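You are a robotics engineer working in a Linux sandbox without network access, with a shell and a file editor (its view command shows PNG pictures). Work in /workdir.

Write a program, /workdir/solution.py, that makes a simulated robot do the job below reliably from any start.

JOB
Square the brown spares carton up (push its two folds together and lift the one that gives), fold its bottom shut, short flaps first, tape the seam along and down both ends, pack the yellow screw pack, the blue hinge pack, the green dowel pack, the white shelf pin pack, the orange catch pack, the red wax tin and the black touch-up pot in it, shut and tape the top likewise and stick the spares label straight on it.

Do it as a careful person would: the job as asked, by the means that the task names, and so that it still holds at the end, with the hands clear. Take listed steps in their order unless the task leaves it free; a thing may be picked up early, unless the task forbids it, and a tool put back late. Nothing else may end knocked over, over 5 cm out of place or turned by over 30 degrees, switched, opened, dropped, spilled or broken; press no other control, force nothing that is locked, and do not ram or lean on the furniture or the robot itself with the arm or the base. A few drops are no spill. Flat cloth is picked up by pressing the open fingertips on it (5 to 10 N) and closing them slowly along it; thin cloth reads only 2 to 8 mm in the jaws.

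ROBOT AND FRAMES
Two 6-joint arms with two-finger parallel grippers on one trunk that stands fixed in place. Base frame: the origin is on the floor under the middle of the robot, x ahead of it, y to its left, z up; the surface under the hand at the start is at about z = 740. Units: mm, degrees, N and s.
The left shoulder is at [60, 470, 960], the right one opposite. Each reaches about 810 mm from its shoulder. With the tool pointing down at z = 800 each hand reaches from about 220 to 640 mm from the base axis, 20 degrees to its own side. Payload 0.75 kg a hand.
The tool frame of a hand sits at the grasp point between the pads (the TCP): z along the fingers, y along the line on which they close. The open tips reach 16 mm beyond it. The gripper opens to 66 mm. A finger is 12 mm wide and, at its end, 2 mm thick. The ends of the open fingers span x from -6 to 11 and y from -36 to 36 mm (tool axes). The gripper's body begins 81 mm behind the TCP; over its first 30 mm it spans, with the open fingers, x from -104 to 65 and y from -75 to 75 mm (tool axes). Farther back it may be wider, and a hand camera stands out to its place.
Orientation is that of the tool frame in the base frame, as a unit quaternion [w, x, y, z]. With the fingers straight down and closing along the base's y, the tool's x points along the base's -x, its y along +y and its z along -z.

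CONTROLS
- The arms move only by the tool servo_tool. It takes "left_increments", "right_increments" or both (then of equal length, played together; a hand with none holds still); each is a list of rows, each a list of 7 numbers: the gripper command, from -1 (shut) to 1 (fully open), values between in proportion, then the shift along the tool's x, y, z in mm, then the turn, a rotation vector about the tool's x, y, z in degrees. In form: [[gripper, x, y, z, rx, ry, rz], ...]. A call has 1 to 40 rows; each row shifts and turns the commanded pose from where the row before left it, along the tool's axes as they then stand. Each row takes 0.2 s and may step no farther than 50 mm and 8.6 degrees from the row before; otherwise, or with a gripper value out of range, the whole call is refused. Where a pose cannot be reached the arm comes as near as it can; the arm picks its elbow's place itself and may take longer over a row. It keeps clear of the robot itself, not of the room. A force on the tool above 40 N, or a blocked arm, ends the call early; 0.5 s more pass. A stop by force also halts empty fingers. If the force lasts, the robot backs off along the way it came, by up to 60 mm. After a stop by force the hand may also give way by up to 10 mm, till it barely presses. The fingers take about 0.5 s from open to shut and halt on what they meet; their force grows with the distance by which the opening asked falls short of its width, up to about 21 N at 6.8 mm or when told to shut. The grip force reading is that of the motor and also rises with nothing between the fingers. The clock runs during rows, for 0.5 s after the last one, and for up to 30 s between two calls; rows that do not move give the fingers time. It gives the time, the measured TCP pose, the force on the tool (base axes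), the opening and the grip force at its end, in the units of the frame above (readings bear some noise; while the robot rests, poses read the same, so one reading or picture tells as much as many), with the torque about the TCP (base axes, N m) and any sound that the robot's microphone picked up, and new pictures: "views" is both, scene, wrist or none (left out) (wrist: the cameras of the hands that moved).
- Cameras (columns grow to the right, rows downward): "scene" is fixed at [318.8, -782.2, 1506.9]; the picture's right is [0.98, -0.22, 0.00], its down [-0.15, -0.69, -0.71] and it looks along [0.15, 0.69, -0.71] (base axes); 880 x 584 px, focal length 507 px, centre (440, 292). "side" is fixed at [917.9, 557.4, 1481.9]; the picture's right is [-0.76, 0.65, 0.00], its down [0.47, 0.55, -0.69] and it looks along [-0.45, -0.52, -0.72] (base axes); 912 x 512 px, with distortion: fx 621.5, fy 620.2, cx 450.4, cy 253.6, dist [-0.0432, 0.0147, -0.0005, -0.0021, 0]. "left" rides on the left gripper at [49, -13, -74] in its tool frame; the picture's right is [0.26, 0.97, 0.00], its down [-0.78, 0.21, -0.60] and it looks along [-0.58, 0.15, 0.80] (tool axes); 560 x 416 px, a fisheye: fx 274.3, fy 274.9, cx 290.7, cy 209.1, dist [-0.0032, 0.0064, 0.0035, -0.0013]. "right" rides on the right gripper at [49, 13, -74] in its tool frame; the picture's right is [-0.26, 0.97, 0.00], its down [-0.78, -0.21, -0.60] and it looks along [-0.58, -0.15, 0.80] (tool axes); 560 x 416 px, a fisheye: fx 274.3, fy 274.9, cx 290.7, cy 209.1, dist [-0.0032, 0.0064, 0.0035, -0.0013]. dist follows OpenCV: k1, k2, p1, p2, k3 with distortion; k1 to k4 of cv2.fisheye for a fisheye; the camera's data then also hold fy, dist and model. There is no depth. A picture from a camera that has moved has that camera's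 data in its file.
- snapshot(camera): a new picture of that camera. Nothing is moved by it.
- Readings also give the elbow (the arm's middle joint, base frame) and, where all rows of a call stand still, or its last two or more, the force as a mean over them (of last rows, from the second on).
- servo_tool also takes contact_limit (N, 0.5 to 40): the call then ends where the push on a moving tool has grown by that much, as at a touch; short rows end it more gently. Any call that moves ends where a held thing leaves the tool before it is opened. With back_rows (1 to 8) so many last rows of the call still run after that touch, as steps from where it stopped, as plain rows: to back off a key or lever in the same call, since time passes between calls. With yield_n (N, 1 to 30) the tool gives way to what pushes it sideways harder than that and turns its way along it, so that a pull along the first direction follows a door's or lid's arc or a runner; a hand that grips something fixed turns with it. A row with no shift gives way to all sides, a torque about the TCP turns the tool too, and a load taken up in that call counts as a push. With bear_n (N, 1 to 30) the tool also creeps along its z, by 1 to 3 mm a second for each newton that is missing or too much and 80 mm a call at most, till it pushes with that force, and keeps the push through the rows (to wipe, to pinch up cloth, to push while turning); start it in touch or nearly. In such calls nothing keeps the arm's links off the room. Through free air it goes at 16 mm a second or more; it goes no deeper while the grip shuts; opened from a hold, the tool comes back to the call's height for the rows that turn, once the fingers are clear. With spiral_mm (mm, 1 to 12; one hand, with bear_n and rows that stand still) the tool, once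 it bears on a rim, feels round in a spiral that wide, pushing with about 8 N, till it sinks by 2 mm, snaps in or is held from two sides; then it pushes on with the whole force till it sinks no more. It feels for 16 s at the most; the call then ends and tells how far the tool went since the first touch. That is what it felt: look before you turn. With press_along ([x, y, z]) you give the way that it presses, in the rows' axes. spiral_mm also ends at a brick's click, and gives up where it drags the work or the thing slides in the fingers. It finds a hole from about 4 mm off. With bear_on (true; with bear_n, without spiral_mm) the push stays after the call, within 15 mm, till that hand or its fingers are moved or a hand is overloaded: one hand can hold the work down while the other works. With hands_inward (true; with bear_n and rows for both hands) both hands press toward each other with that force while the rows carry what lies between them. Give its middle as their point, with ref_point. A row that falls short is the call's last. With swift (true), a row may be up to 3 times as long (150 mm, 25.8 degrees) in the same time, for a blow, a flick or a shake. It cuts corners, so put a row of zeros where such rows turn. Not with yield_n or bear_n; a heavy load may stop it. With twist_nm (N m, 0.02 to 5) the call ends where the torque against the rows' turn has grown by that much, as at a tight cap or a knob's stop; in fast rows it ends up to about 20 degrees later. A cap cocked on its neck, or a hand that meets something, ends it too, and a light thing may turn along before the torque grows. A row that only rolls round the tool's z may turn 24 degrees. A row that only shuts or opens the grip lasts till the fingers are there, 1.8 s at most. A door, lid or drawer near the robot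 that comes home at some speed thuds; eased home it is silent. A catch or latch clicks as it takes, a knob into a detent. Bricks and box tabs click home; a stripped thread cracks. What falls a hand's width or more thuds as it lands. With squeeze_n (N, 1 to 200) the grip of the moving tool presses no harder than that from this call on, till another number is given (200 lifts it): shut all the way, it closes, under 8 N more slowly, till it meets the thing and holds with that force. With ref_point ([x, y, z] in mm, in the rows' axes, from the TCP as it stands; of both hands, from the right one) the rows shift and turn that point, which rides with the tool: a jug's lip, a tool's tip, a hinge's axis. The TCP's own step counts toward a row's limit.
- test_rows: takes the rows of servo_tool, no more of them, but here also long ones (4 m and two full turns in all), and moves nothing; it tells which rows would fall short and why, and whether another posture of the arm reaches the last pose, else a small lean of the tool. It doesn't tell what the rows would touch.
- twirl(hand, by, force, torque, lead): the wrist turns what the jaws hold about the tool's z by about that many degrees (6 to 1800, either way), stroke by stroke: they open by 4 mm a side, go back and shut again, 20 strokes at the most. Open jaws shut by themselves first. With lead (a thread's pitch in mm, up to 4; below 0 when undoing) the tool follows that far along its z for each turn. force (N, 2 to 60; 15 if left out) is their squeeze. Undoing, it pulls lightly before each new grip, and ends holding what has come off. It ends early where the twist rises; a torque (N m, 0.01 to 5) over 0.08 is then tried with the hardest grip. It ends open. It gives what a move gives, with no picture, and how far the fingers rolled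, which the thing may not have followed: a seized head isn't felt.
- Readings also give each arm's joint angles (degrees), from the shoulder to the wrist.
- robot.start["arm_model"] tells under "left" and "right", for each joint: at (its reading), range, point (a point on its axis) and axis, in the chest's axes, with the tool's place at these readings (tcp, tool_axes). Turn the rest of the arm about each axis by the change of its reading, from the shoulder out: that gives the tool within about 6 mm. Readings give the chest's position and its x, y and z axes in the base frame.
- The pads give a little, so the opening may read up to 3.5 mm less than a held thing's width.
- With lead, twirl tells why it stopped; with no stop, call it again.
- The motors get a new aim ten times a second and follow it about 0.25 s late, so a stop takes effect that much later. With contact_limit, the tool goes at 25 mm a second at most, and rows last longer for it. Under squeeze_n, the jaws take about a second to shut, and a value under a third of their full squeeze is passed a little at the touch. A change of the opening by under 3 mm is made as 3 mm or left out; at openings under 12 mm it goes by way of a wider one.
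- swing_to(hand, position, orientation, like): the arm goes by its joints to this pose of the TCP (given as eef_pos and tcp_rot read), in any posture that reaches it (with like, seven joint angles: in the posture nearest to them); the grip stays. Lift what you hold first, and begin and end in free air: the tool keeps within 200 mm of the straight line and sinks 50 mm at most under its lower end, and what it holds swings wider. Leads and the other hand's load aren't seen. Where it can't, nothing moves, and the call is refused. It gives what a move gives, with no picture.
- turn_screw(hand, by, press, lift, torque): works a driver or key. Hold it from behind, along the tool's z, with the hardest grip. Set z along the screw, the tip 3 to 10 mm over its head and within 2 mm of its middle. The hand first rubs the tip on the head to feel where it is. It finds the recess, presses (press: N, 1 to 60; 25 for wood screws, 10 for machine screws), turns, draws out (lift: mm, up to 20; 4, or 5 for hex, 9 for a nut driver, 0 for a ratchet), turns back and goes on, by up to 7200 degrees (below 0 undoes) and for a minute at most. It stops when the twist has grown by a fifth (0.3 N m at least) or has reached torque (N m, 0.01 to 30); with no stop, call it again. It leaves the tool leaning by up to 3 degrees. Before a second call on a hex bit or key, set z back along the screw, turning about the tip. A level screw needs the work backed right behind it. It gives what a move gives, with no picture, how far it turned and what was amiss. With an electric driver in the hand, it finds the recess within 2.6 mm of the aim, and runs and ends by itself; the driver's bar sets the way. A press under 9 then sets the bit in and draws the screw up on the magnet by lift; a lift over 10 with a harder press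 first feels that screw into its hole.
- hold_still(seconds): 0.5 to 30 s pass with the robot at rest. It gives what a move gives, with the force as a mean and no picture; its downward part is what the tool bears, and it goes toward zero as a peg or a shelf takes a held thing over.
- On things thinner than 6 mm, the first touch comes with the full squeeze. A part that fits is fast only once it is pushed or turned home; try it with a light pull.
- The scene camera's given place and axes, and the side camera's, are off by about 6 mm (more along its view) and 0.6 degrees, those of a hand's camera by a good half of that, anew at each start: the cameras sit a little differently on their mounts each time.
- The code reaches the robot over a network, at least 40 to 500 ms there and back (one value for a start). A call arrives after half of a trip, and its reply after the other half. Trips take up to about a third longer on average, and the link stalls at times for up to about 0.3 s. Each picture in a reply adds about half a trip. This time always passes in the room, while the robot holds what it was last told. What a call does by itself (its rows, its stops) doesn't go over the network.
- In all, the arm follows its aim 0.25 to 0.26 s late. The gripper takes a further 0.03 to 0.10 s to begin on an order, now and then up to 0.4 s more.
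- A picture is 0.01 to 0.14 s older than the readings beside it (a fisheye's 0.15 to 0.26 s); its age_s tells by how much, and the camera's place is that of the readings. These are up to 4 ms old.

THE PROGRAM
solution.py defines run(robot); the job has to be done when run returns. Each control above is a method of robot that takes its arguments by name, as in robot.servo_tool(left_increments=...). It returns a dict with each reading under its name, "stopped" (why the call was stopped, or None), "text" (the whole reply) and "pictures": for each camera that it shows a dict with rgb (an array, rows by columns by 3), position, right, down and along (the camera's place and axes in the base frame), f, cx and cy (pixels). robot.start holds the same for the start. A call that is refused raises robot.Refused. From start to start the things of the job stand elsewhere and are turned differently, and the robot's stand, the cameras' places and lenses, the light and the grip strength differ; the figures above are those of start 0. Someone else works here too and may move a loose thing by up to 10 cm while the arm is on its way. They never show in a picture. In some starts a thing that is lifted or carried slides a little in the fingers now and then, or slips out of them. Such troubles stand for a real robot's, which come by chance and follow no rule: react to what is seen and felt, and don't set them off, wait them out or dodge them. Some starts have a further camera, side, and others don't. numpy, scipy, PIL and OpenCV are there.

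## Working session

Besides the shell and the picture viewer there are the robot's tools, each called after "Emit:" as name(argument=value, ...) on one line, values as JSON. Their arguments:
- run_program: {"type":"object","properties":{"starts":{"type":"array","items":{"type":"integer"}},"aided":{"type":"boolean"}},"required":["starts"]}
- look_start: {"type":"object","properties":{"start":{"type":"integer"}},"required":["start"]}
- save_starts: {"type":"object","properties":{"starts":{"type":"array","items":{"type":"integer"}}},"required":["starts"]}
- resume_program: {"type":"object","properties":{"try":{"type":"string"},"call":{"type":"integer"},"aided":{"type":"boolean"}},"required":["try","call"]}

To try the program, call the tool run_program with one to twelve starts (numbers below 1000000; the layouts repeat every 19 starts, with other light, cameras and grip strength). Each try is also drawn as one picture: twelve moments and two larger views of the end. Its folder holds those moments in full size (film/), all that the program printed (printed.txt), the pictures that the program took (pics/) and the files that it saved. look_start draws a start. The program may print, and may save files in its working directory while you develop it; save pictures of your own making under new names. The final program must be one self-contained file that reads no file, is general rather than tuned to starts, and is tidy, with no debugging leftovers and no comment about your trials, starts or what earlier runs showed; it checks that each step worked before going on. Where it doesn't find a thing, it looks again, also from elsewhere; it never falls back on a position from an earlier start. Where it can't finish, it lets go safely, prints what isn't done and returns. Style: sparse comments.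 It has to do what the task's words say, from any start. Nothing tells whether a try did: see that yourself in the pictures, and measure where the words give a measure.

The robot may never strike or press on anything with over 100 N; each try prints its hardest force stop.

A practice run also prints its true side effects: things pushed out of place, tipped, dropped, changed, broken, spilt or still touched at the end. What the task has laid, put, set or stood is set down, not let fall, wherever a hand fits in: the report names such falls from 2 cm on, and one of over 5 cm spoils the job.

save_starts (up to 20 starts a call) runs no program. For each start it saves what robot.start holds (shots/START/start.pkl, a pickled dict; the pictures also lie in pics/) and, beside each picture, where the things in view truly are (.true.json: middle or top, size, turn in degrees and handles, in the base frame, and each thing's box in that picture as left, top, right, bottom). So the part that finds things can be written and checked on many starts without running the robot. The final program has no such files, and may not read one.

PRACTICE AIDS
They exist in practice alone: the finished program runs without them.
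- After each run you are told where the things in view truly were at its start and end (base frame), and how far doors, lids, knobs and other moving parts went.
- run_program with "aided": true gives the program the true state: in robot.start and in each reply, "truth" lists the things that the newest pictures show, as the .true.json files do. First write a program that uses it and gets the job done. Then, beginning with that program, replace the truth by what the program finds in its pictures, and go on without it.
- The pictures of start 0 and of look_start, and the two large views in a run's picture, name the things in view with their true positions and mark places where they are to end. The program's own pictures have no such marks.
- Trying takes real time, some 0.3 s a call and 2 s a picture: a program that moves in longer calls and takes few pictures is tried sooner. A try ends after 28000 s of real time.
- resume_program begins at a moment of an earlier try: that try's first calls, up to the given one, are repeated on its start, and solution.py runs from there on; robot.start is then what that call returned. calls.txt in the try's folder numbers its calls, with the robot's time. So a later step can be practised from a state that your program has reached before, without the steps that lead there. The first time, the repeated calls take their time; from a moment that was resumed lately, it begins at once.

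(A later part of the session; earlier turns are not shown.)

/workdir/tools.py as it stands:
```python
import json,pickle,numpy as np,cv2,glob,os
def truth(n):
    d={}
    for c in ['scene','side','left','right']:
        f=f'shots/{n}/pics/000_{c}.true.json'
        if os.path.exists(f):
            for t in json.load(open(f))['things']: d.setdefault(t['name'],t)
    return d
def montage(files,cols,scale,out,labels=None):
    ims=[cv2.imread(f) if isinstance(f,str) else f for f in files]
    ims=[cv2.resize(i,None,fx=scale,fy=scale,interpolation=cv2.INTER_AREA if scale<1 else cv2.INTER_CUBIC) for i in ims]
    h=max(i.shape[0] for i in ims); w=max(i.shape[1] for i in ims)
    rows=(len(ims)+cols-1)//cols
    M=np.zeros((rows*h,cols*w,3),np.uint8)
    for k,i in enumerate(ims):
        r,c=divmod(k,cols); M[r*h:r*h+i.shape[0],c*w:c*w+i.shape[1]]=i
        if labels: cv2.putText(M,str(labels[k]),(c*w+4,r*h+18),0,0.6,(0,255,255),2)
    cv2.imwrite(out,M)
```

```bash
cd /workdir; cat p1_arm.py
```

```text
import cv2
import numpy as np
from scipy.optimize import least_squares
from scipy.spatial.transform import Rotation

X, Y, Z = np.eye(3)
HANDS = ('left', 'right')
SIDE = {'left': -1, 'right': 1}
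TABLE = 740.0


class Stuck(Exception):
    """A step could not be done."""


def sn(a):
    return np.sin(np.radians(a))


def cs(a):
    return np.cos(np.radians(a))


def vec(*v):
    return np.array(v, float)


def norm(v):
    return float(np.linalg.norm(v))


def unit(v):
    return np.asarray(v, float) / norm(v)


def wrap(a, period=360):
    return (a + period / 2) % period - period / 2


def heading(v):
    return float(np.degrees(np.arctan2(v[1], v[0])))


def rot(axis, a):
    x, y, z = axis
    K = np.array([[0, -z, y], [z, 0, -x], [-y, x, 0]])
    return np.eye(3) + sn(a) * K + (1 - cs(a)) * K @ K


def spin(v):
    return Rotation.from_rotvec(v, degrees=True).as_matrix()


def turn_between(A, B):
    return Rotation.from_matrix(A.T @ B).as_rotvec(degrees=True)


def frame(z, x=None, y=None):
    z = unit(z)
    x = np.cross(y, z) if x is None else x - z * (x @ z)
    return np.column_stack([unit(x), np.cross(z, unit(x)), z])


def tool(azimuth=0, lean=0, roll=0):
    """Fingers down, tipped by lean toward the azimuth."""
    return rot(Z, azimuth) @ rot(Y, 180 - lean) @ rot(Z, roll)


def tip_at(p, R, y=0):
    return p - R @ vec(0, y, 16)


# ---------------------------------------------------------------- arms

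SHOULDER = {'left': vec(60, 470, 960), 'right': vec(60, -470, 960)}
JOINT_SIGN = {'left': vec(-1, 1, 1, -1, 1, -1), 'right': np.ones(6)}
LOW, HIGH = vec(-175, -104, 19, -175, -105, -175), vec(175, 70, 178, 175, 126, 175)
UPPER, FORE, HAND, KINK = 305.86, 300.0, 199.7, 11.23
GIVE = vec(0.78, 0.27, 0.24, 0.9, 0.8, 1.5)  # degrees a joint yields per N m
DRAG = vec(0.2, 0.48, 0.42, 0.05, 0.05, 0.35)  # degrees it trails by friction
SAG = vec(0, 0.155, 0.24, 0.3, 0.3, 0)


def chain(h, q):
    A, upper, fore = rot(Z, q[0]), q[1] + KINK, q[1] + q[2]
    elbow = SHOULDER[h] + UPPER * A @ vec(sn(upper), 0, cs(upper))
    B = A @ rot(Y, fore)
    wrist = elbow + FORE * B[:, 2]
    C = B @ rot(Z, q[3])
    D = C @ rot(Y, q[4])
    axes = np.array([Z, A[:, 1], A[:, 1], B[:, 2], C[:, 1], D[:, 2]])
    points = np.array([SHOULDER[h], SHOULDER[h], elbow, wrist, wrist, wrist])
    return wrist + HAND * D[:, 2], D @ rot(Z, q[5]), axes, points


def fk(h, q):
    return chain(h, q)[:2]


def ik(h, p, R, near=None):
    w = p - HAND * R[:, 2] - SHOULDER[h]
    c = (w @ w - UPPER ** 2 - FORE ** 2) / (2 * UPPER * FORE)
    e = np.arccos(np.clip(c, -1, 1))
    upper = np.arctan2(np.hypot(*w[:2]), w[2]) - np.arctan2(FORE * np.sin(e), UPPER + FORE * np.cos(e))
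    M = (rot(Z, heading(w)) @ rot(Y, np.degrees(upper + e))).T @ R
    q = vec(heading(w), np.degrees(upper) - KINK, np.degrees(e) + KINK,
            heading(M[:, 2]), np.degrees(np.arccos(np.clip(M[2, 2], -1, 1))), heading((-M[2, 0], M[2, 1])))
    if near is None:
        return q
    both = (q, q * vec(1, 1, 1, 1, -1, 1) + vec(0, 0, 0, 180, 0, 180))
    return min((near + wrap(k - near) for k in both), key=lambda k: np.abs(k - near).sum())


def reach(h, p, q):
    """Brings the tool to p with the wrist joints as they are in q."""
    for _ in range(6):
        at, _, axes, points = chain(h, q)
        q[:3] += np.clip(np.degrees(np.linalg.solve(np.cross(axes[:3], at - points[:3]).T, p - at)), -15, 15)
    return q


def margin(q):
    return min((q - LOW).min(), (HIGH - q).min())


def torques(h, q, wrench):
    p, _, axes, points = chain(h, q)
    return np.cross(axes, p - points) @ wrench[:3] / 1000 + axes @ wrench[3:]


def own_weight(h, q):
    hand = np.r_[-8 * Z, np.cross(fk(h, q)[1] @ vec(-0.015, 0, -0.11), -8 * Z)]
    fore = 1.05 * sn(q[1] + q[2])
    return torques(h, q, hand) + vec(0, 3.2 * sn(q[1] + KINK) + fore, fore, 0, 0, 0)


class Arm:
    """Joint readings plus offset are the true angles; commands allow for give, friction and sag."""

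    def __init__(self, h):
        self.h, self.offset, self.grip = h, np.zeros(6), 1.0

    def read(self, reply):
        h = self.h
        R = Rotation.from_quat(np.roll(reply[h + '_tcp_rot'], -1)).as_matrix()
        near = np.delete(reply[h + '_joint angles'], 2) * JOINT_SIGN[h]
        self.q = ik(h, vec(*reply[h + '_eef_pos']), R, near)
        self.p, self.R = fk(h, self.q + self.offset)
        self.width = reply[h + '_width']

    def rebase(self, q):
        self.goal, self.loaded, self.sent = q.copy(), q.copy(), q.copy()
        self.load, self.way, self.trim = np.zeros((3, 6))

    @property
    def aim(self):
        return fk(self.h, self.goal + self.offset)

    @property
    def miss(self):
        return self.p - self.aim[0]

    def row(self, q, load):
        loaded = q + GIVE * torques(self.h, q + self.offset, load)
        self.way = np.clip(self.way + (loaded - self.loaded) / 0.15, -1, 1)
        self.trim = self.trim * np.exp(-np.abs(q - self.goal).max() / 15)
        send = loaded + DRAG * self.way - SAG * own_weight(self.h, q) + self.trim
        (pa, Ra), (pb, Rb) = fk(self.h, self.sent), fk(self.h, send)
        self.goal, self.loaded, self.sent, self.load = q, loaded, send, load
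        return np.r_[self.grip, Ra.T @ (pb - pa), turn_between(Ra, Rb)].tolist()

    def plan(self, p=None, R=None, grip=None, force=None):
        """Returns the way to a waypoint as a function of 0..1, and its length in mm, degrees and N."""
        (p0, R0), way, f0 = self.aim, [self.goal + self.offset], self.load
        p, R = p0 if p is None else vec(*p), R0 if R is None else R
        f = f0 if force is None else np.r_[force, np.zeros(6 - len(force))]
        self.grip = self.grip if grip is None else grip
        turn, change = turn_between(R0, R), ik(self.h, p, R) - way[0]
        wide = norm(turn) > 60 or np.abs(change[3:]).max() > 80
        marks = np.linspace(0, 1, 2 + int(max(norm(p - p0) / 20, np.abs(change).max() / 6)))
        for s in marks[1:]:
            at = p0 + (p - p0) * s
            q = reach(self.h, at, way[0] + change * s) if wide else ik(self.h, at, R0 @ spin(turn * s))
            if margin(q) < 0 or np.abs(q - way[-1]).max() > 35:
                raise Stuck(f'the {self.h} hand cannot reach {np.round(p)}')
            way.append(q)
        poses = [fk(self.h, q)[1] for q in way]
        swept = max(norm(turn_between(A, B)) for A, B in zip(poses, poses[1:])) / marks[1]
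        return (lambda s: (vec(*(np.interp(s, marks, j) for j in np.transpose(way))) - self.offset, f0 + (f - f0) * s),
                (norm(p - p0), swept, norm(f - f0)))


class Body:
    def __init__(self, robot):
        self.robot, self.heard = robot, []
        self.arm = {h: Arm(h) for h in HANDS}
        self.left, self.right = self.arm['left'], self.arm['right']
        self.take(robot.start)
        for arm in self.arm.values():
            arm.rebase(arm.q)

    def take(self, reply):
        self.reply = reply
        self.heard += (reply.get('heard') or '').split(', ')
        for arm in self.arm.values():
            arm.read(reply)
        return reply

    def resync(self, h):
        """Makes the commanded pose known again by sending the arm to where it stands."""
        arm = self.arm[h]
        q = arm.q.copy()
        p, R = fk(h, q)
        self.take(self.robot.swing_to(hand=h, position=p.tolist(), like=np.insert(q * JOINT_SIGN[h], 2, 0).tolist(),
                                      orientation=np.roll(Rotation.from_matrix(R).as_quat(), 1).tolist()))
        arm.rebase(q)

    def send(self, rows, **options):
        for i in range(0, len(next(iter(rows.values()))), 40):
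            reply = self.take(self.robot.servo_tool(**{h + '_increments': r[i:i + 40] for h, r in rows.items()}, **options))
            if reply['stopped']:
                for arm in self.arm.values():
                    if arm.h in rows or 'its limit' in reply['stopped']:
                        arm.rebase(arm.q)
                raise Stuck(reply['stopped'])

    def go(self, *ways, step=30, turn=6, hold=1, settle=0, tol=1.2, **options):
        """Each way maps hands to (position, orientation, grip, force exerted); what is left out stays."""
        rows = {h: [] for way in ways for h in way}
        saved = {h: dict(vars(self.arm[h])) for h in rows}
        try:
            for way in ways:
                plans = {h: self.arm[h].plan(*way.get(h, ())) for h in rows}
                n = int(np.ceil(max(1, *(max(d / step, a / turn, f / 3) for _, (d, a, f) in plans.values()))))
                for h, (at, _) in plans.items():
                    rows[h] += [self.arm[h].row(*at((i + 1) / n)) for i in range(n)]
        except Stuck:
            for h in rows:
                vars(self.arm[h]).update(saved[h])
            raise
        self.send({h: r + self.still(h, hold) for h, r in rows.items()}, **options)
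        for _ in range(settle):
            off = [self.arm[h] for h in rows if norm(self.arm[h].miss) > tol]
            if not off:
                break
            for arm in off:
                arm.trim = np.clip(arm.trim + arm.goal - arm.q, -2.5, 2.5)
            self.send({arm.h: [arm.row(arm.goal, arm.load)] + self.still(arm.h, 1) for arm in off})

    def still(self, h, n):
        return [[float(self.arm[h].grip), 0, 0, 0, 0, 0, 0]] * n

    def move(self, h, *waypoints, **options):
        self.go(*({h: w} for w in waypoints), **options)

    def jaws(self, hands, grip, **options):
        self.go({h: (None, None, grip) for h in hands}, hold=3, **options)

    def shifted(self, h, d):
        return self.arm[h].aim[0] + d,

    def wait(self, seconds):
        self.take(self.robot.hold_still(seconds=seconds))
```

```bash
cd /workdir; cat p3_job.py; cat devrun.py
```

```text
# ---------------------------------------------------------------- the carton

LONG, WIDE, FLAP, CARD = 122.0, 87.0, 87.0, 3.5  # half sizes between mid-planes, flap length, thickness
RIM = {'bottom': TABLE + 186.5, 'top': TABLE + 104.5}  # height of the long flaps' creases
WORK = vec(482, 45, -90)  # where the carton is squared up
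STAND = vec(365, 0, -90)
TAPING = vec(358, -125, -29)
PACKING = vec(385, 30, -78)
NO_FORCE = np.zeros(3)


class Place:
    """Level axes: a along the carton toward the right hand's end, b across it."""

    def __init__(self, pose, z):
        self.pose, self.o, self.R = vec(*pose[:3]), vec(pose[0], pose[1], z), rot(Z, pose[2])
        self.a, self.b, self.yaw = self.R[:, 0], self.R[:, 1], pose[2]

    def at(self, *v):
        return self.o + self.R @ vec(*v)


def steps(a, b, size):
    return np.linspace(a, b, int(np.ceil(norm(np.subtract(b, a)) / size)) + 1)[1:]


def facing(h, p, lean, roll=0):
    return tool(heading(p - SHOULDER[h]), lean, roll)


REST = {'left': (vec(330, 330, 1060), tool(-30, 10), 1, NO_FORCE), 'right': (vec(300, -400, 1060), tool(15, 10), 1, NO_FORCE)}


def rest(bot, hands=HANDS):
    bot.go({h: (np.r_[bot.arm[h].aim[0][:2], max(bot.arm[h].aim[0][2], 1040)], None, None, NO_FORCE) for h in hands},
           {h: REST[h] for h in hands})


def drag_flat(bot, C):
    """Slides the flat carton to the work place with a fingertip of each hand."""
    def press(pose, z, force=0):
        P = Place(pose, TABLE)
        R = {h: tool(pose[2] + 90 + 25 * SIDE[h], 15) for h in HANDS}
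        return {h: (tip_at(P.at(s, -20, z), R[h]), R[h], -1, -Z * force) for h, s in zip(HANDS, (-40, 210))}
    bot.go(press(C.pose, 150), press(C.pose, 35), settle=1)
    bot.go(press(C.pose, 12), press(C.pose, 12, 7), step=6)
    bot.go(*(press(p, 12, 7) for p in steps(C.pose, WORK, 8)), step=8, turn=2)
    bot.go(press(WORK, 14), press(WORK, 70), step=12)


def square_up(bot, C):
    """The left hand pins the lower flap's ledge; the right pushes the far fold in and lifts it."""
    RL = frame(-Z * cs(46) + C.b * sn(46), x=-C.a)

    def ledge(v, z, force=0):
        return tip_at(C.at(20, v, z), RL, -2), RL, -1, -Z * force

    def fork(s, z, lean):
        R = frame(-Z * cs(lean) - C.a * sn(lean), x=-C.b)
        return tip_at(C.at(s, -30, z), R, -33), R, 1

    def arc(t):
        return fork(120 + 160 * cs(t) + CARD * sn(t), CARD + 160 * sn(t) - CARD * cs(t), min(14 + 0.6 * t, 50 + 0.1 * t))
    bot.go({'left': ledge(-146, 60), 'right': fork(299, 70, 14)})
    bot.go({'left': ledge(-144, 10), 'right': fork(299, 3, 14)}, step=12, settle=3)
    bot.move('left', ledge(-132, 10), ledge(-124, 3), ledge(-124, 3, 12), step=3)
    C.o += C.b * 9
    bot.move('right', fork(284, 3, 14), fork(282, 20, 16), *map(arc, steps(8, 40, 8)), step=4)
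    bot.move('right', *map(arc, steps(40, 138, 8)), step=8)
    bot.wait(15)
    bot.move('right', *map(arc, steps(138, 62, 8)), step=10)
    bot.go({'left': (bot.left.aim[0] + vec(-10, 0, 25), None, None, NO_FORCE), 'right': bot.shifted('right', vec(0, -30, 30))},
           {'left': (vec(290, C.o[1], 860),), 'right': bot.shifted('right', vec(0, -50, 110))}, {'left': (vec(280, C.o[1] + 10, 990),)})


def stand_up(bot, C, shear):
    """Takes the lying tube by its two short bottom flaps and stands it with them up."""
    def pinch(c, yaw, pitch, depth=15, grip=-1, slant=0):
        Rc = rot(Z, yaw) @ rot(X, -pitch)
        R = frame(Rc @ vec(0, cs(15), -sn(15)), y=-Rc[:, 0])
        return {h: (c + Rc @ vec(SIDE[h] * LONG + slant, depth - 133.5, 30), R, grip) for h in HANDS}
    c, slant = C.at(0, 0, 88.5), 117 * cs(shear)
    out = pinch(c, C.yaw, 0, -26, 1, slant)
    bot.go({h: (p + vec(-10, -40 * SIDE[h], 140), R, 1) for h, (p, R, _) in out.items()})
    bot.go(out, settle=1)
    bot.go(pinch(c, C.yaw, 0, 15, 1, slant), step=10)
    bot.jaws(HANDS, -1)
    if min(arm.width for arm in bot.arm.values()) < 1.2:
        raise Stuck('a short flap was missed')
    keys = np.array([[*c, C.yaw, 0], [*c + 25 * Z, C.yaw, 0], [c[0] - 15, c[1] / 2, 915, -90, 30],
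                     [410, 0, 917, -90, 60], [*STAND[:2], 900, -90, 90], [*STAND[:2], 876, -90, 90]])
    way = [k for a, b in zip(keys, keys[1:]) for k in steps(a, b, 10)]
    bot.go(pinch(c, C.yaw, 0), *(pinch(k[:3], *k[3:]) for k in way), step=12, turn=4, hold=2)
    bot.jaws(HANDS, 0)
    bot.go(pinch(keys[-1, :3], -90, 90, -35, 0), step=12)


def fold_short(bot, B, most):
    """Bends both short flaps past flat, so that they stay nearly shut."""
    def push(t, out=0, up=0, bent=0):
        way = {}
        for h in HANDS:
            o = B.a * SIDE[h]
            along, face = Z * cs(t) - o * sn(t), o * cs(t) + Z * sn(t)
            R = frame(-Z * cs(20) - o * sn(20), x=-o)
            p = B.o + o * (LONG + out) + Z * (up - 4) + 66 * along + 1.7 * face
            way[h] = (tip_at(p - R[:, 0] * 6 * cs(min(t, 90)), R), R, 0.6, -face * 3.5 * bent)
        return way
    bot.go(push(0, 25, 65))
    bot.go(push(0, 16), settle=1)
    bot.go(*(push(t, bent=min(1, t / 25)) for t in np.r_[0, steps(0, most, 10)]), step=10)
    bot.wait(15)
    bot.go(*(push(t) for t in steps(most, 50, 12)), push(45, up=75), step=15)


def carry(bot, B, pose, weight):
    """Lifts the carton by its two long flaps and sets it down at another pose."""
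    def pinch(pose, up=0, grip=-1, force=0):
        P, way = Place(pose, B.o[2]), {}
        for h, lean in zip(HANDS, (30, 10)):
            R = frame(-Z * cs(lean) - P.a * SIDE[h] * sn(lean), x=P.a * SIDE[h])
            way[h] = (P.at(SIDE[h] * 55, -SIDE[h] * WIDE, 74 + up), R, grip, Z * force / 2)
        return way
    bot.go(pinch(B.pose, 65, 0.5))
    bot.go(pinch(B.pose, 0, 0.5), step=12, settle=1)
    bot.jaws(HANDS, -1)
    if min(arm.width for arm in bot.arm.values()) < 1.2:
        raise Stuck('a long flap was missed')
    bot.go(pinch(B.pose, 12, force=weight), *(pinch(p, 12, force=weight) for p in steps(B.pose, pose, 10)), step=10, turn=4)
    bot.go(pinch(pose), step=4, settle=1, tol=2)
    bot.jaws(HANDS, 0)
    bot.go(pinch(pose, 55, 0), step=15)


def fold_long(bot, B):
    """Pushes both long flaps shut, then holds them with the two fingers of the left hand."""
    tools = {'left': tool(B.yaw - 45, 38), 'right': tool(B.yaw + 90, 30)}

    def push(t, out=0, up=0, force=0):
        way = {}
        for h, R in tools.items():
            o = -B.b * SIDE[h]
            along, face = Z * cs(t) - o * sn(t), o * cs(t) + Z * sn(t)
            p = B.o + o * (WIDE + out) + Z * up + 56 * along + (3 + 3 * cs(t)) * face
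            way[h] = (tip_at(p, R), R, -1, -face * force)
        return way
    bot.go(push(0, 25, 70))
    bot.go(push(0, 16), settle=1)
    for a, z in ((0, 30), (30, 55), (55, 78)):
        bot.go(*(push(t, force=6.5 * min(1, t / 20)) for t in steps(a, z, 6)), step=6, settle=2, tol=2.5)
        report(bot, B)
    bot.go(push(84, force=7), push(90, force=11), step=6)
    report(bot, B)
    bot.wait(12)
    bot.left.trim *= 0
    bot.move('left', push(90)['left'], push(70, up=70)['left'], hold_shut(B, 8, 95))
    bot.move('left', hold_shut(B, 8, 66), settle=1)
    bot.move('left', hold_shut(B, 0, 30, 3), hold_shut(B, 0, 4, 10), step=6)
    bot.right.trim *= 0
    bot.go({'right': push(90)['right'], 'left': hold_shut(B, 0, 4, 20)}, {'right': push(90, up=25)['right']},
           {'right': push(90, 50, 110)['right']})


def hold_shut(B, v, z, force=0):
    R = tool(B.yaw - 20, 38)
    return tip_at(B.at(-68, v, z), R), R, 1, -Z * force


# ---------------------------------------------------------------- the tape gun

ROLLER, GUN_MASS_AT, GUN_WEIGHT = vec(235, -31, 0), vec(120, 8, -3), 4.5  # from the middle of the handle
SPLAY = 33  # angle between the fingers and the handle while the gun hangs


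class Gun:
    """Where the gun lay, and how it sits in the jaws: the grip point in its own frame and its angle to the fingers."""

    def __init__(self, home, arm):
        self.home, self.roll_offset, self.grip, self.splay = home, arm.offset[5], vec(-13, 0, -9), SPLAY

    def hand(self, roller, yaw, lean=0, push=NO_FORCE):
        """The waypoint that puts the roller there and presses with push; the gun twists in the jaws under load."""
        G = rot(Z, yaw) @ rot(Y, 90) @ rot(Z, lean)
        p = roller + G @ (self.grip - ROLLER)
        moment = (np.cross(roller - p, push) + np.cross(G @ (GUN_MASS_AT - self.grip), Z * GUN_WEIGHT)) / 1000
        R = rot(G[:, 2], 7.5 * np.tanh(moment @ G[:, 2] / 0.55)) @ frame(G @ vec(cs(self.splay), 0, -sn(self.splay)), y=-G[:, 1])
        return p + G[:, 1] * 2.5 * (push @ G[:, 1]), R, -1, np.r_[push + Z * GUN_WEIGHT, moment]

    def on(self, B, a, z, lean=0, along=0, up=0, v=0):
        return self.hand(B.at(a, v, z), B.yaw - 90, lean, B.a * along + Z * up)

    def resting(self, pitch, lean, x):
        """The waypoint with the nose on the board and the handle raised, canted or swung to keep the wrist off its stop."""
        rise, raised = 258 * sn(pitch) - 12 * sn(pitch) ** 2 + 29 * (cs(pitch) - 1), min(1, pitch / 40)
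        for k in np.arange(0, 20, 0.5):
            p = self.home.at(x, 240 * cs(pitch) * sn(k * raised), rise)
            R = rot(self.home.a, k * (raised - 1)) @ tool(self.home.yaw - k * raised, lean, 180)
            if -170 < ik('right', p, R)[5] - self.roll_offset < 0:
                break
        return p, R, -1, Z * min(pitch / 6, 2 + pitch / 45)

    def way_to(self, B):
        turns = np.linspace(self.home.yaw - 20, B.yaw - 90, 6)
        spots = np.linspace(vec(370, -380, 1100), vec(430, -370, 1100), 6)
        return [(p, tool(yaw, 14 - self.splay, 180), -1, Z * GUN_WEIGHT) for p, yaw in zip(spots, turns)] + [self.on(B, 185, 865 - B.o[2])]


def take_gun(bot, gun):
    """Grips the handle from above and lifts it, so that the gun pivots nose down in the jaws."""
    G, R = gun.home, gun.resting(0, 6, 0)[1]
    bot.move('right', (G.at(0, 20, 150), tool(G.yaw - 25, 10, 180), 0.7), (G.at(0, 0, 45), rot(Z, -5) @ R), settle=1)
    bot.move('right', (G.o, R), step=10, settle=1)
    bot.jaws(['right'], -1)
    if not 18 < bot.right.width < 28:
        raise Stuck('the tape gun was missed')
    back = (370 - G.o[0]) / G.a[0]
    way = [gun.resting(p, min(6, 90 - SPLAY - p), back * p / 76) for p in steps(0, 76, 8)]
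    bot.move('right', *way, (way[-1][0] + 70 * Z, rot(Z, -5) @ way[-1][1], -1, Z * GUN_WEIGHT), step=10, turn=3)


def put_gun(bot, B, gun):
    way = [gun.resting(p, 6 + p / 8, 250 * (1 - cs(p))) for p in np.linspace(56, 0, 8)]
    bot.move('right', *gun.way_to(B)[::-1], (way[0][0] + 80 * Z, rot(Z, -5) @ way[0][1]), step=20, turn=5)
    bot.move('right', *way, (gun.home.at(0, 0, -3),), step=10, turn=3, hold=2)
    bot.jaws(['right'], 0.7)
    bot.move('right', (gun.home.at(0, 0, 45), rot(Z, -5) @ way[-1][1]), (gun.home.at(0, 20, 150), tool(gun.home.yaw - 25, 10, 180)), step=15)


def steady(B, z, force=0):
    R = tool(B.yaw - 40, 42)
    return tip_at(B.at(15, 62, z), R), R, -1, -Z * force


def tape(bot, B, gun):
    def roll(*spots, step=5, **k):
        bot.move('right', *(gun.on(B, *s) for s in spots), step=step, turn=3, hold=2, **k)
        gunstate(bot, B)
    bot.move('right', *gun.way_to(B), step=20, turn=5)
    roll((165, -66, 3), step=10, settle=1)
    _, _, _, gun.splay, grip = gun_in_hand(bot); gun.grip = grip * vec(1, 0, 1)
    roll((150, -66, 3), step=10, settle=1)
    mark(bot, 'wall')
    a, free = 136, bot.right.width
    roll((a, -66, 3), (a, -66, 3, -3))
    while bot.right.width < free + 1.3 and a > 116:
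        a -= 4
        roll((a, -66, 3, -3))
    roll((a, -52, 4, -3, 1))
    roll((a, -38, 5, -3, 2))
    roll((a, -10, 6, -3, 2))
    roll((a, 4, 6, -3, 2))
    roll((a - 2, 14, 5, -3, 0))
    roll((120, 14, 4, -3, -3))
    roll((100, 14, 2, -2.5, -7))
    roll((70, 14, -4, -2.5, -8))
    roll((20, 14, -4, -2.5, -8))
    mark(bot, 'half')
    bot.move('left', hold_shut(B, 0, 4), hold_shut(B, 0, 50), (B.at(-100, 200, 110),))
    roll((-40, 14, -4, -2.5, -8))
    roll((-80, 14, -4, -2.5, -8))
    bot.move('left', (B.at(-20, 200, 110), steady(B, 0)[1], -1), steady(B, 50))
    bot.move('left', steady(B, 3), steady(B, 3, 12), step=8)
    mark(bot, 'end')
    roll((-85, 14, 10, 0, -4))
    roll((-85, 14, 30, 0, -3))
    roll((-85, 14, 54, 0, -3))
    roll((-105, 14, 54, -1.5, -5))
    roll((-120, 13, 54, -1, -4))
    roll((-130, 8, 54, 2, -4))
    roll((-134, -5, 54, 4, -3))
    roll((-134, -25, 54, 4, -2.5))
    roll((-134, -45, 54, 4, -2.5))
    roll((-134, -62, 54, 4, -2.5))
    mark(bot, 'down')
    roll((-134, -62, 45, 3, 0))
    roll((-134, -62, 35, 2, 0))
    roll((-165, -55, 30))
    report(bot, B)
    bot.move('left', steady(B, 3), steady(B, 70), (B.at(-20, 200, 110),), REST['left'])
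    bot.move('right', gun.on(B, -170, 45, 5), gun.on(B, -20, 45, 0, v=-60), gun.on(B, 170, 45, 0, v=-130), step=20, turn=5)


def turn_over(bot, B):
    """Holds the taped carton between the fingertips of both hands and rolls it onto its bottom."""
    def squeeze(x, y, z, yaw, roll, tilt, force=8, out=0):
        Rc, way = rot(Z, yaw) @ rot(X, -roll), {}
        for h in HANDS:
            n, w = -SIDE[h] * Rc[:, 0], Rc[:, 2]
            R = frame(n * cs(tilt) - w * sn(tilt), x=-n * sn(tilt) - w * cs(tilt))
            p = vec(x, y, z) - n * (LONG + 2 + 7 * abs(sn(tilt)) + out - force / 4)
            way[h] = (tip_at(p, R), R, 1, (n + Z / 12) * force)
        return way
    x, y, z = B.at(0, 0, -75)
    keys = np.array([[x, y, z, B.yaw, 0, 60], [x, y, z + 25, B.yaw, 0, 60], [400, 0, 910, -90, 0, 58], [400, 0, 915, -90, 0, 15],
                     [400, 0, 915, -90, 90, 0], [400, 0, 900, -90, 180, -25],
                     [*PACKING[:2], 860, PACKING[2], 180, -45], [*PACKING[:2], TABLE + 74, PACKING[2], 180, -45]])
    bot.go(squeeze(x, y, z + 125, B.yaw, 0, 75, 0, 15))
    bot.go(squeeze(*keys[0], 0, 18), squeeze(*keys[0], 0, 6), step=15, settle=1)
    bot.go(squeeze(*keys[0], 0), squeeze(*keys[0]), step=3)
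    for a, b in zip(keys, keys[1:]):
        bot.go(*(squeeze(*k) for k in steps(a, b, 10)), step=10, turn=4)
        report(bot)
    bot.go(squeeze(*keys[-1], 0), squeeze(*keys[-1], 0, 22), step=6)
    bot.go(squeeze(*PACKING[:2], 970, PACKING[2], 180, -55, 0, 45))
"dev only: truth eyes, state log for resume"
import pickle,glob,copy,os
np.set_printoptions(precision=1,suppress=True,linewidth=200)
DQ0={'left':vec(0.25,-0.05,-0.07,-1.2,0.2,-2.13)*JOINT_SIGN['left'],'right':vec(1.8,-0.09,0.24,-4.,-1.56,-2.18)}
LOG=[]; T={}; MEM={}
_take=Body.take
def take(self,r):
    if LOG is not None and hasattr(self.left,'goal'): pass
    return _take(self,r)
def truth(bot,cam='scene'):
    r=bot.robot.snapshot(camera=cam)
    now={t['name'].replace('brown spares carton ','').replace('brown spares ',''):t for t in r.get('truth',[])}; T.update(now); return now
def mark(bot,name):
    truth(bot); LOG.append((bot.reply['t'],name,{h:copy.deepcopy(vars(a)) for h,a in bot.arm.items()},dict(T),copy.deepcopy(MEM))); pickle.dump(LOG,open('log.pkl','wb'))
    print('MARK',name,'t=%.1f'%bot.reply['t'])
def begin(robot,run=None,name=None):
    bot=Body(robot) if not run else None
    if run:
        L=pickle.load(open(glob.glob(f'/workdir/runs/{run}*/log.pkl')[0],'rb')); i=[l[1] for l in L].index(name); LOG.extend(L[:i+1])
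        bot=Body.__new__(Body); bot.robot=robot; bot.heard=[]; bot.arm={h:Arm(h) for h in HANDS}; bot.left,bot.right=bot.arm['left'],bot.arm['right']
        for h,a in bot.arm.items(): vars(a).update(L[i][2][h])
        T.update(L[i][3]); MEM.update(L[i][4]); bot.wait(0.5)
    else:
        for h,a in bot.arm.items(): a.offset=DQ0[h]; bot.resync(h)
    return bot
def true_pose(bot,kind):
    truth(bot); c=T['carton']
    if kind=='flat': return Place([*c['centre'][:2],c['yaw']],TABLE)
    yaw=-60+wrap(c['yaw']+60,180); p=T['inside']['top']
    return Place([p[0],p[1],yaw],RIM[kind])
def report(bot,B=None,tag=''):
    now=truth(bot); c=now.get('carton'); R=np.eye(3) if B is None else B.R
    print(tag,'  ',T['inside']['top'],c and (c['yaw'],c['tilt']),' '.join(''.join(w[0] for w in k.split())+':%.0f'%t['now'] for k,t in sorted(now.items()) if 'now' in t),'missL',bot.left.miss@R,'R',bot.right.miss@R,[h for h in bot.heard if h]); bot.heard=[]
def true_gun(bot):
    truth(bot); t=T.get('red carton tape gun',{'handles':[[345,-384,778]],'yaw':2}); H=t['handles'][0]; return Place([H[0],H[1],t['yaw']],H[2])
def gun_in_hand(bot):
    truth(bot); t=T['red carton tape gun']; H=np.array(t['handles'][0]); d=np.array(t['centre'])-H
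    y=-bot.right.R[:,1]; e=d-y*(d@y); ang=np.degrees(np.arctan2(d@y,norm(e)))-10.7
    x=unit(e)*cs(ang)+y*sn(ang); y=unit(y-x*(x@y)); G=np.c_[x,y,np.cross(x,y)]
    return H,G,ang,np.degrees(np.arctan2(-bot.right.R[:,2]@G[:,2],bot.right.R[:,2]@unit(e))),(bot.right.p-H)@G
def gunstate(bot,B):
    H,G,tw,phi,grip=gun_in_hand(bot); r=H+G@ROLLER
    print('  roller',(r-B.o)@B.R,'lam %.0f oop %.0f phi %.0f tw %.0f'%(np.degrees(np.arcsin(G[:,0]@B.a)),np.degrees(np.arcsin(G[:,0]@B.b)),phi,tw),grip,'w',bot.right.width,'miss',bot.right.miss@B.R,[h for h in bot.heard if h]); bot.heard=[]
```

Emit:
resume_program(try="runs/046_start0", call=171, aided=true)

```text
start 0: the program crashed; ended at 486 s after 30 calls; force stops 0; side effects: sp carton left top is still touched; sp carton right is still touched; picture: runs/047_start0/film.png
truly, at the start (base frame, mm): brown spares carton middle [405.0, 20.0, 742.0], turned -95.0 degrees; yellow screw pack middle [386.0, 237.0, 766.0], turned -67.0 degrees; brown spares carton inside top [361.0, 23.0, 828.0], turned -95.0 degrees; blue hinge pack middle [354.0, 331.0, 762.0], turned -74.0 degrees; green dowel pack middle [462.0, 262.0, 769.0], turned -76.0 degrees; white shelf pin pack middle [430.0, 357.0, 764.0], turned -65.0 degrees; orange catch pack middle [538.0, 287.0, 763.0], turned -69.0 degrees; red wax tin middle [511.0, 384.0, 761.0], turned -71.0 degrees; black touch-up pot middle [612.0, 317.0, 769.0], turned -71.0 degrees; spares label middle [436.0, -502.0, 824.0], turned -90.0 degrees; brown spares carton back bottom flap middle [297.0, -141.0, 752.0], turned to 0.0 degrees (shut 90.0, open 0.0); brown spares carton back wall middle [390.0, -150.0, 752.0], turned to 178.0 degrees (shut 90.0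, open 0.0); brown spares carton front bottom flap middle [312.0, 28.0, 742.0], turned to 0.0 degrees (shut 90.0, open 0.0); brown spares carton right bottom flap middle [297.0, -177.0, 745.0], turned to -0.0 degrees (shut 90.0, open 0.0); brown spares carton left bottom flap middle [319.0, 62.0, 749.0], turned to 0.0 degrees (shut 90.0, open 0.0); brown spares carton right wall middle [387.0, -185.0, 745.0], turned to 2.0 degrees (shut 90.0, open 0.0)
truly, at the end (base frame, mm): brown spares carton middle [216.0, -67.0, 966.0], turned -66.0 degrees; yellow screw pack middle [387.0, 241.0, 766.0], turned -68.0 degrees; brown spares carton inside top [304.0, -26.0, 959.0], turned -66.0 degrees; blue hinge pack middle [354.0, 332.0, 762.0], turned -75.0 degrees; green dowel pack middle [462.0, 262.0, 769.0], turned -77.0 degrees; white shelf pin pack middle [430.0, 357.0, 764.0], turned -66.0 degrees; orange catch pack middle [538.0, 287.0, 763.0], turned -70.0 degrees; red wax tin middle [511.0, 384.0, 761.0], turned -72.0 degrees; black touch-up pot middle [612.0, 318.0, 769.0], turned -72.0 degrees; spares label middle [436.0, -502.0, 824.0], turned -90.0 degrees; brown spares carton left wall middle [231.0, 80.0, 947.0], turned to 89.8 degrees (shut 90.0, open 0.0); brown spares carton left top flap middle [177.0, 92.0, 879.0], turned to -25.1 degrees (shut 90.0, open 0.0); brown spares carton right wall middle [329.0, -137.0, 897.0], turned to 89.8 degrees (shut 90.0, open 0.0); brown spares carton right bottom flap middle [337.0, -96.0, 945.0], turned to 89.9 degrees (shut 90.0, open 0.0); brown spares carton left bottom flap middle [274.0, 44.0, 977.0], turned to 89.9 degrees (shut 90.0, open 0.0); brown spares carton back bottom flap middle [340.0, -7.0, 942.0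], turned to 90.1 degrees (shut 90.0, open 0.0)
truly, parts that move: brown spares carton back bottom flap turns from 90 (shut) to 0 (open) degrees: 0 at the start, 0 to 90.3 on the way, 90.1 at the end; brown spares carton back wall turns from 90 (shut) to 0 (open) degrees: 178 at the start, 90.2 to 178 on the way, 90.2 at the end; brown spares carton front bottom flap turns from 90 (shut) to 0 (open) degrees: 0 at the start, 0 to 90.3 on the way, 90.2 at the end; brown spares carton right bottom flap turns from 90 (shut) to 0 (open) degrees: -0 at the start, -0 to 90.1 on the way, 89.9 at the end; brown spares carton left bottom flap turns from 90 (shut) to 0 (open) degrees: 0 at the start, 0 to 90.1 on the way, 89.9 at the end; brown spares carton right wall turns from 90 (shut) to 0 (open) degrees: 2 at the start, 2 to 89.8 on the way, 89.8 at the end; brown spares carton left wall turns from 90 (shut) to 0 (open) degrees: 89.8 at the start, 89.7 to 89.8 on the way, 89.8 at the end; brown spares carton left top flap turns from 90 (shut) to 0 (open) degrees: 0 at the start, -25.2 to 0.7 on the way, -25.1 at the end
    [367.0, -125.0, 921.0] (-32.0, 90) lbf:90 ltf:0 lw:90 rbf:90 rtf:-0 rw:90 missL [ 2.7 -0.6 -3.1] R [-0.6  1.5  0.4] []
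    [280.0, -5.0, 919.0] (-87.0, 88) bbf:90 bw:90 lbf:90 lw:90 rbf:90 rw:90 missL [-4.9 -4.8  0.2] R [2.4 1.7 3. ] []
    [278.0, -1.0, 918.0] (-89.0, 88) bbf:90 bw:90 lbf:90 lw:90 rbf:90 rw:90 missL [-2.8 -1.5  0.2] R [-1.7  0.7  2. ] []
    [311.0, -5.0, 957.0] (-86.0, 91) bw:90 lbf:90 lw:90 rbf:90 rtf:-0 rw:90 missL [-0.9  0.3  0.6] R [ 1.5 -1.3  0.9] []
    [307.0, 25.0, 963.0] (-63.0, 116) bbf:90 bw:90 lbf:90 rbf:90 rtf:-0 rw:90 missL [-11.9 -13.7   4.7] R [-10.7  12.4   4.2] []
    [302.0, 19.0, 966.0] (-58.0, 115) bbf:90 btf:1 bw:90 rbf:90 rtf:-0 rw:90 missL [-3.5 -9.9  6. ] R [-15.7  17.5   7.4] []
    [302.0, 19.0, 966.0] (-58.0, 115) bbf:90 btf:1 bw:90 rbf:90 rtf:-0 rw:90 missL [ -4.5 -11.2   7.5] R [-15.   17.9   7.5] []
    [302.0, 19.0, 966.0] (-58.0, 115) bbf:90 bw:90 lbf:90 lw:90 rbf:90 rw:90 missL [-2.2  1.6 -0.6] R [-0.4 -2.3  0.1] []
MARK turned t=464.4
Traceback (most recent call last):
  File "solution.py", line 620, in run
    fold_short(bot,true_pose(bot,'top'),105); report(bot); mark(bot,'short2')
    ~~~~~~~~~~^^^^^^^^^^^^^^^^^^^^^^^^^^^^^^
  File "solution.py", line 376, in fold_short
    bot.go(*(push(t, bent=min(1, t / 25)) for t in np.r_[0, steps(0, most, 10)]), step=10)
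    ~~~~~~^^^^^^^^^^^^^^^^^^^^^^^^^^^^^^^^^^^^^^^^^^^^^^^^^^^^^^^^^^^^^^^^^^^^^^^^^^^^^^^^
  File "solution.py", line 241, in go
    self.send({h: r + self.still(h, hold) for h, r in rows.items()}, **options)
    ~~~~~~~~~^^^^^^^^^^^^^^^^^^^^^^^^^^^^^^^^^^^^^^^^^^^^^^^^^^^^^^^^^^^^^^^^^^
  File "solution.py", line 225, in send
    raise Stuck(reply['stopped'])
<run_path>.Stuck: stopped in row 10 (right hand): the arm was blocked (hand on something outside); the commanded pose is now the measured one
```

```bash
cd /workdir; ls runs | tail -3; ls runs/047_start0 runs/047_start0/film; cat runs/047_start0/printed.txt | head -30; tail -35 runs/047_start0/calls.txt | cut -c1-160; cat sh.py
```

```text
045_start0
046_start0
047_start0
runs/047_start0:
calls.txt
film
film.png
log.pkl
pics
printed.txt
solution.py

runs/047_start0/film:
00_223s.png
01_247s.png
02_275s.png
03_323s.png
04_365s.png
05_406s.png
06_410s.png
07_432s.png
08_445s.png
09_459s.png
10_465s.png
11_486s.png
    [367.0, -125.0, 921.0] (-32.0, 90) lbf:90 ltf:0 lw:90 rbf:90 rtf:-0 rw:90 missL [ 2.7 -0.6 -3.1] R [-0.6  1.5  0.4] []
    [280.0, -5.0, 919.0] (-87.0, 88) bbf:90 bw:90 lbf:90 lw:90 rbf:90 rw:90 missL [-4.9 -4.8  0.2] R [2.4 1.7 3. ] []
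    [278.0, -1.0, 918.0] (-89.0, 88) bbf:90 bw:90 lbf:90 lw:90 rbf:90 rw:90 missL [-2.8 -1.5  0.2] R [-1.7  0.7  2. ] []
    [311.0, -5.0, 957.0] (-86.0, 91) bw:90 lbf:90 lw:90 rbf:90 rtf:-0 rw:90 missL [-0.9  0.3  0.6] R [ 1.5 -1.3  0.9] []
    [307.0, 25.0, 963.0] (-63.0, 116) bbf:90 bw:90 lbf:90 rbf:90 rtf:-0 rw:90 missL [-11.9 -13.7   4.7] R [-10.7  12.4   4.2] []
    [302.0, 19.0, 966.0] (-58.0, 115) bbf:90 btf:1 bw:90 rbf:90 rtf:-0 rw:90 missL [-3.5 -9.9  6. ] R [-15.7  17.5   7.4] []
    [302.0, 19.0, 966.0] (-58.0, 115) bbf:90 btf:1 bw:90 rbf:90 rtf:-0 rw:90 missL [ -4.5 -11.2   7.5] R [-15.   17.9   7.5] []
    [302.0, 19.0, 966.0] (-58.0, 115) bbf:90 bw:90 lbf:90 lw:90 rbf:90 rw:90 missL [-2.2  1.6 -0.6] R [-0.4 -2.3  0.1] []
MARK turned t=464.4
Traceback (most recent call last):
  File "solution.py", line 620, in run
    fold_short(bot,true_pose(bot,'top'),105); report(bot); mark(bot,'short2')
    ~~~~~~~~~~^^^^^^^^^^^^^^^^^^^^^^^^^^^^^^
  File "solution.py", line 376, in fold_short
    bot.go(*(push(t, bent=min(1, t / 25)) for t in np.r_[0, steps(0, most, 10)]), step=10)
    ~~~~~~^^^^^^^^^^^^^^^^^^^^^^^^^^^^^^^^^^^^^^^^^^^^^^^^^^^^^^^^^^^^^^^^^^^^^^^^^^^^^^^^
  File "solution.py", line 241, in go
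    self.send({h: r + self.still(h, hold) for h, r in rows.items()}, **options)
    ~~~~~~~~~^^^^^^^^^^^^^^^^^^^^^^^^^^^^^^^^^^^^^^^^^^^^^^^^^^^^^^^^^^^^^^^^^^
  File "solution.py", line 225, in send
    raise Stuck(reply['stopped'])
<run_path>.Stuck: stopped in row 10 (right hand): the arm was blocked (hand on something outside); the commanded pose is now the measured one
167 399.4 s servo_tool
168 406.1 s servo_tool
169 406.5 s snapshot
170 407.1 s snapshot
171 407.6 s snapshot
172 409.2 s hold_still
173 409.5 s snapshot
174 415.8 s servo_tool
175 419.0 s servo_tool
176 420.3 s servo_tool
177 422.6 s servo_tool
178 424.3 s servo_tool
179 424.7 s snapshot
180 432.0 s servo_tool
181 432.4 s snapshot
182 436.7 s servo_tool
183 437.1 s snapshot
184 444.4 s servo_tool
185 444.8 s snapshot
186 452.3 s servo_tool
187 452.7 s snapshot
188 456.4 s servo_tool
189 456.8 s snapshot
190 459.0 s servo_tool
191 459.4 s snapshot
192 462.1 s servo_tool
193 464.4 s servo_tool
194 464.7 s snapshot
195 465.3 s snapshot
196 465.9 s snapshot
197 475.1 s servo_tool
198 479.7 s servo_tool
199 481.4 s servo_tool
200 482.7 s servo_tool
201 485.5 s servo_tool
import sys
from tools import *
# sh.py run cols scale  n_cam:x0,y0,x1,y1 ...
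d=glob.glob('runs/'+sys.argv[1]+'*')[0]+'/pics/'; cols=int(sys.argv[2]); W=int(sys.argv[3]); ims=[]; lab=[]
for a in sys.argv[4:]:
    cam,idx,box=(a.split(':')+['',''])[:3]; fs=sorted(f for f in glob.glob(d+'*_'+cam+'.png') if not os.path.basename(f).startswith('000'))
    for i in (map(int,idx.split(',')) if idx else range(len(fs))):
        im=cv2.imread(fs[i])
        if box: x0,y0,x1,y1=map(int,box.split(',')); im=im[y0:y1,x0:x1]
        s=W/im.shape[1]; ims.append((255*(cv2.resize(im,None,fx=s,fy=s,interpolation=cv2.INTER_CUBIC if s>1 else cv2.INTER_AREA)/255.)**0.75).astype(np.uint8)); lab.append(os.path.basename(fs[i])[:-4])
montage(ims,cols,1,'v/a.png',lab)
```

View /workdir/runs/047_start0/film.png

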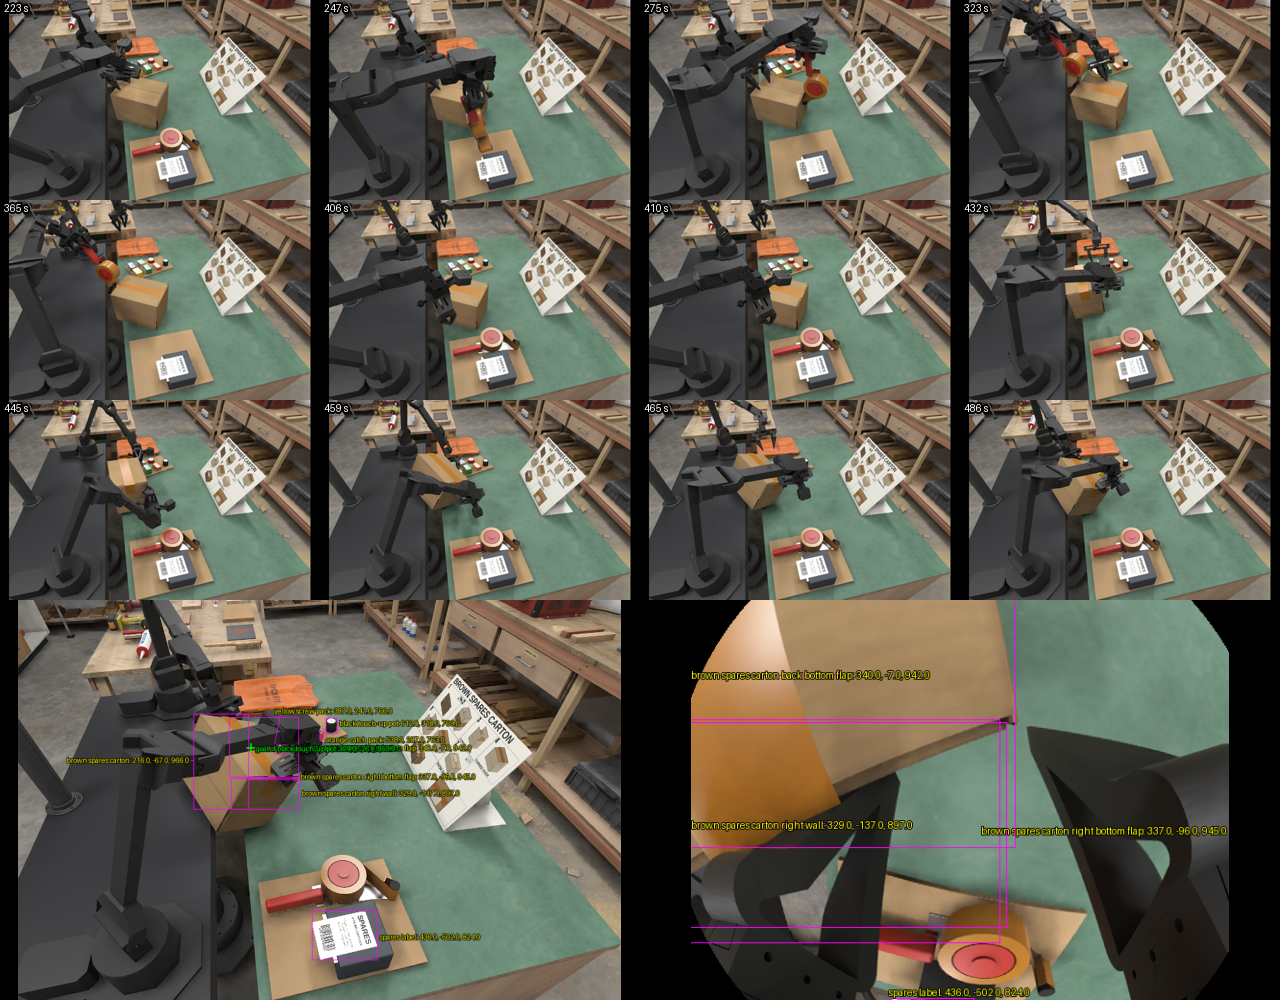

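```bash
cd /workdir; ls runs/047_start0/pics | head -40; python sh.py 047 3 430 scene:0,1,2,3,4,5:180,80,560,400
```

```text
207_scene.json
207_scene.png
209_scene.json
209_scene.png
215_scene.json
215_scene.png
217_scene.json
217_scene.png
219_scene.json
219_scene.png
221_scene.json
221_scene.png
223_scene.json
223_scene.png
225_scene.json
225_scene.png
227_scene.json
227_scene.png
230_scene.json
230_scene.png
231_scene.json
231_scene.png
232_scene.json
232_scene.png
```

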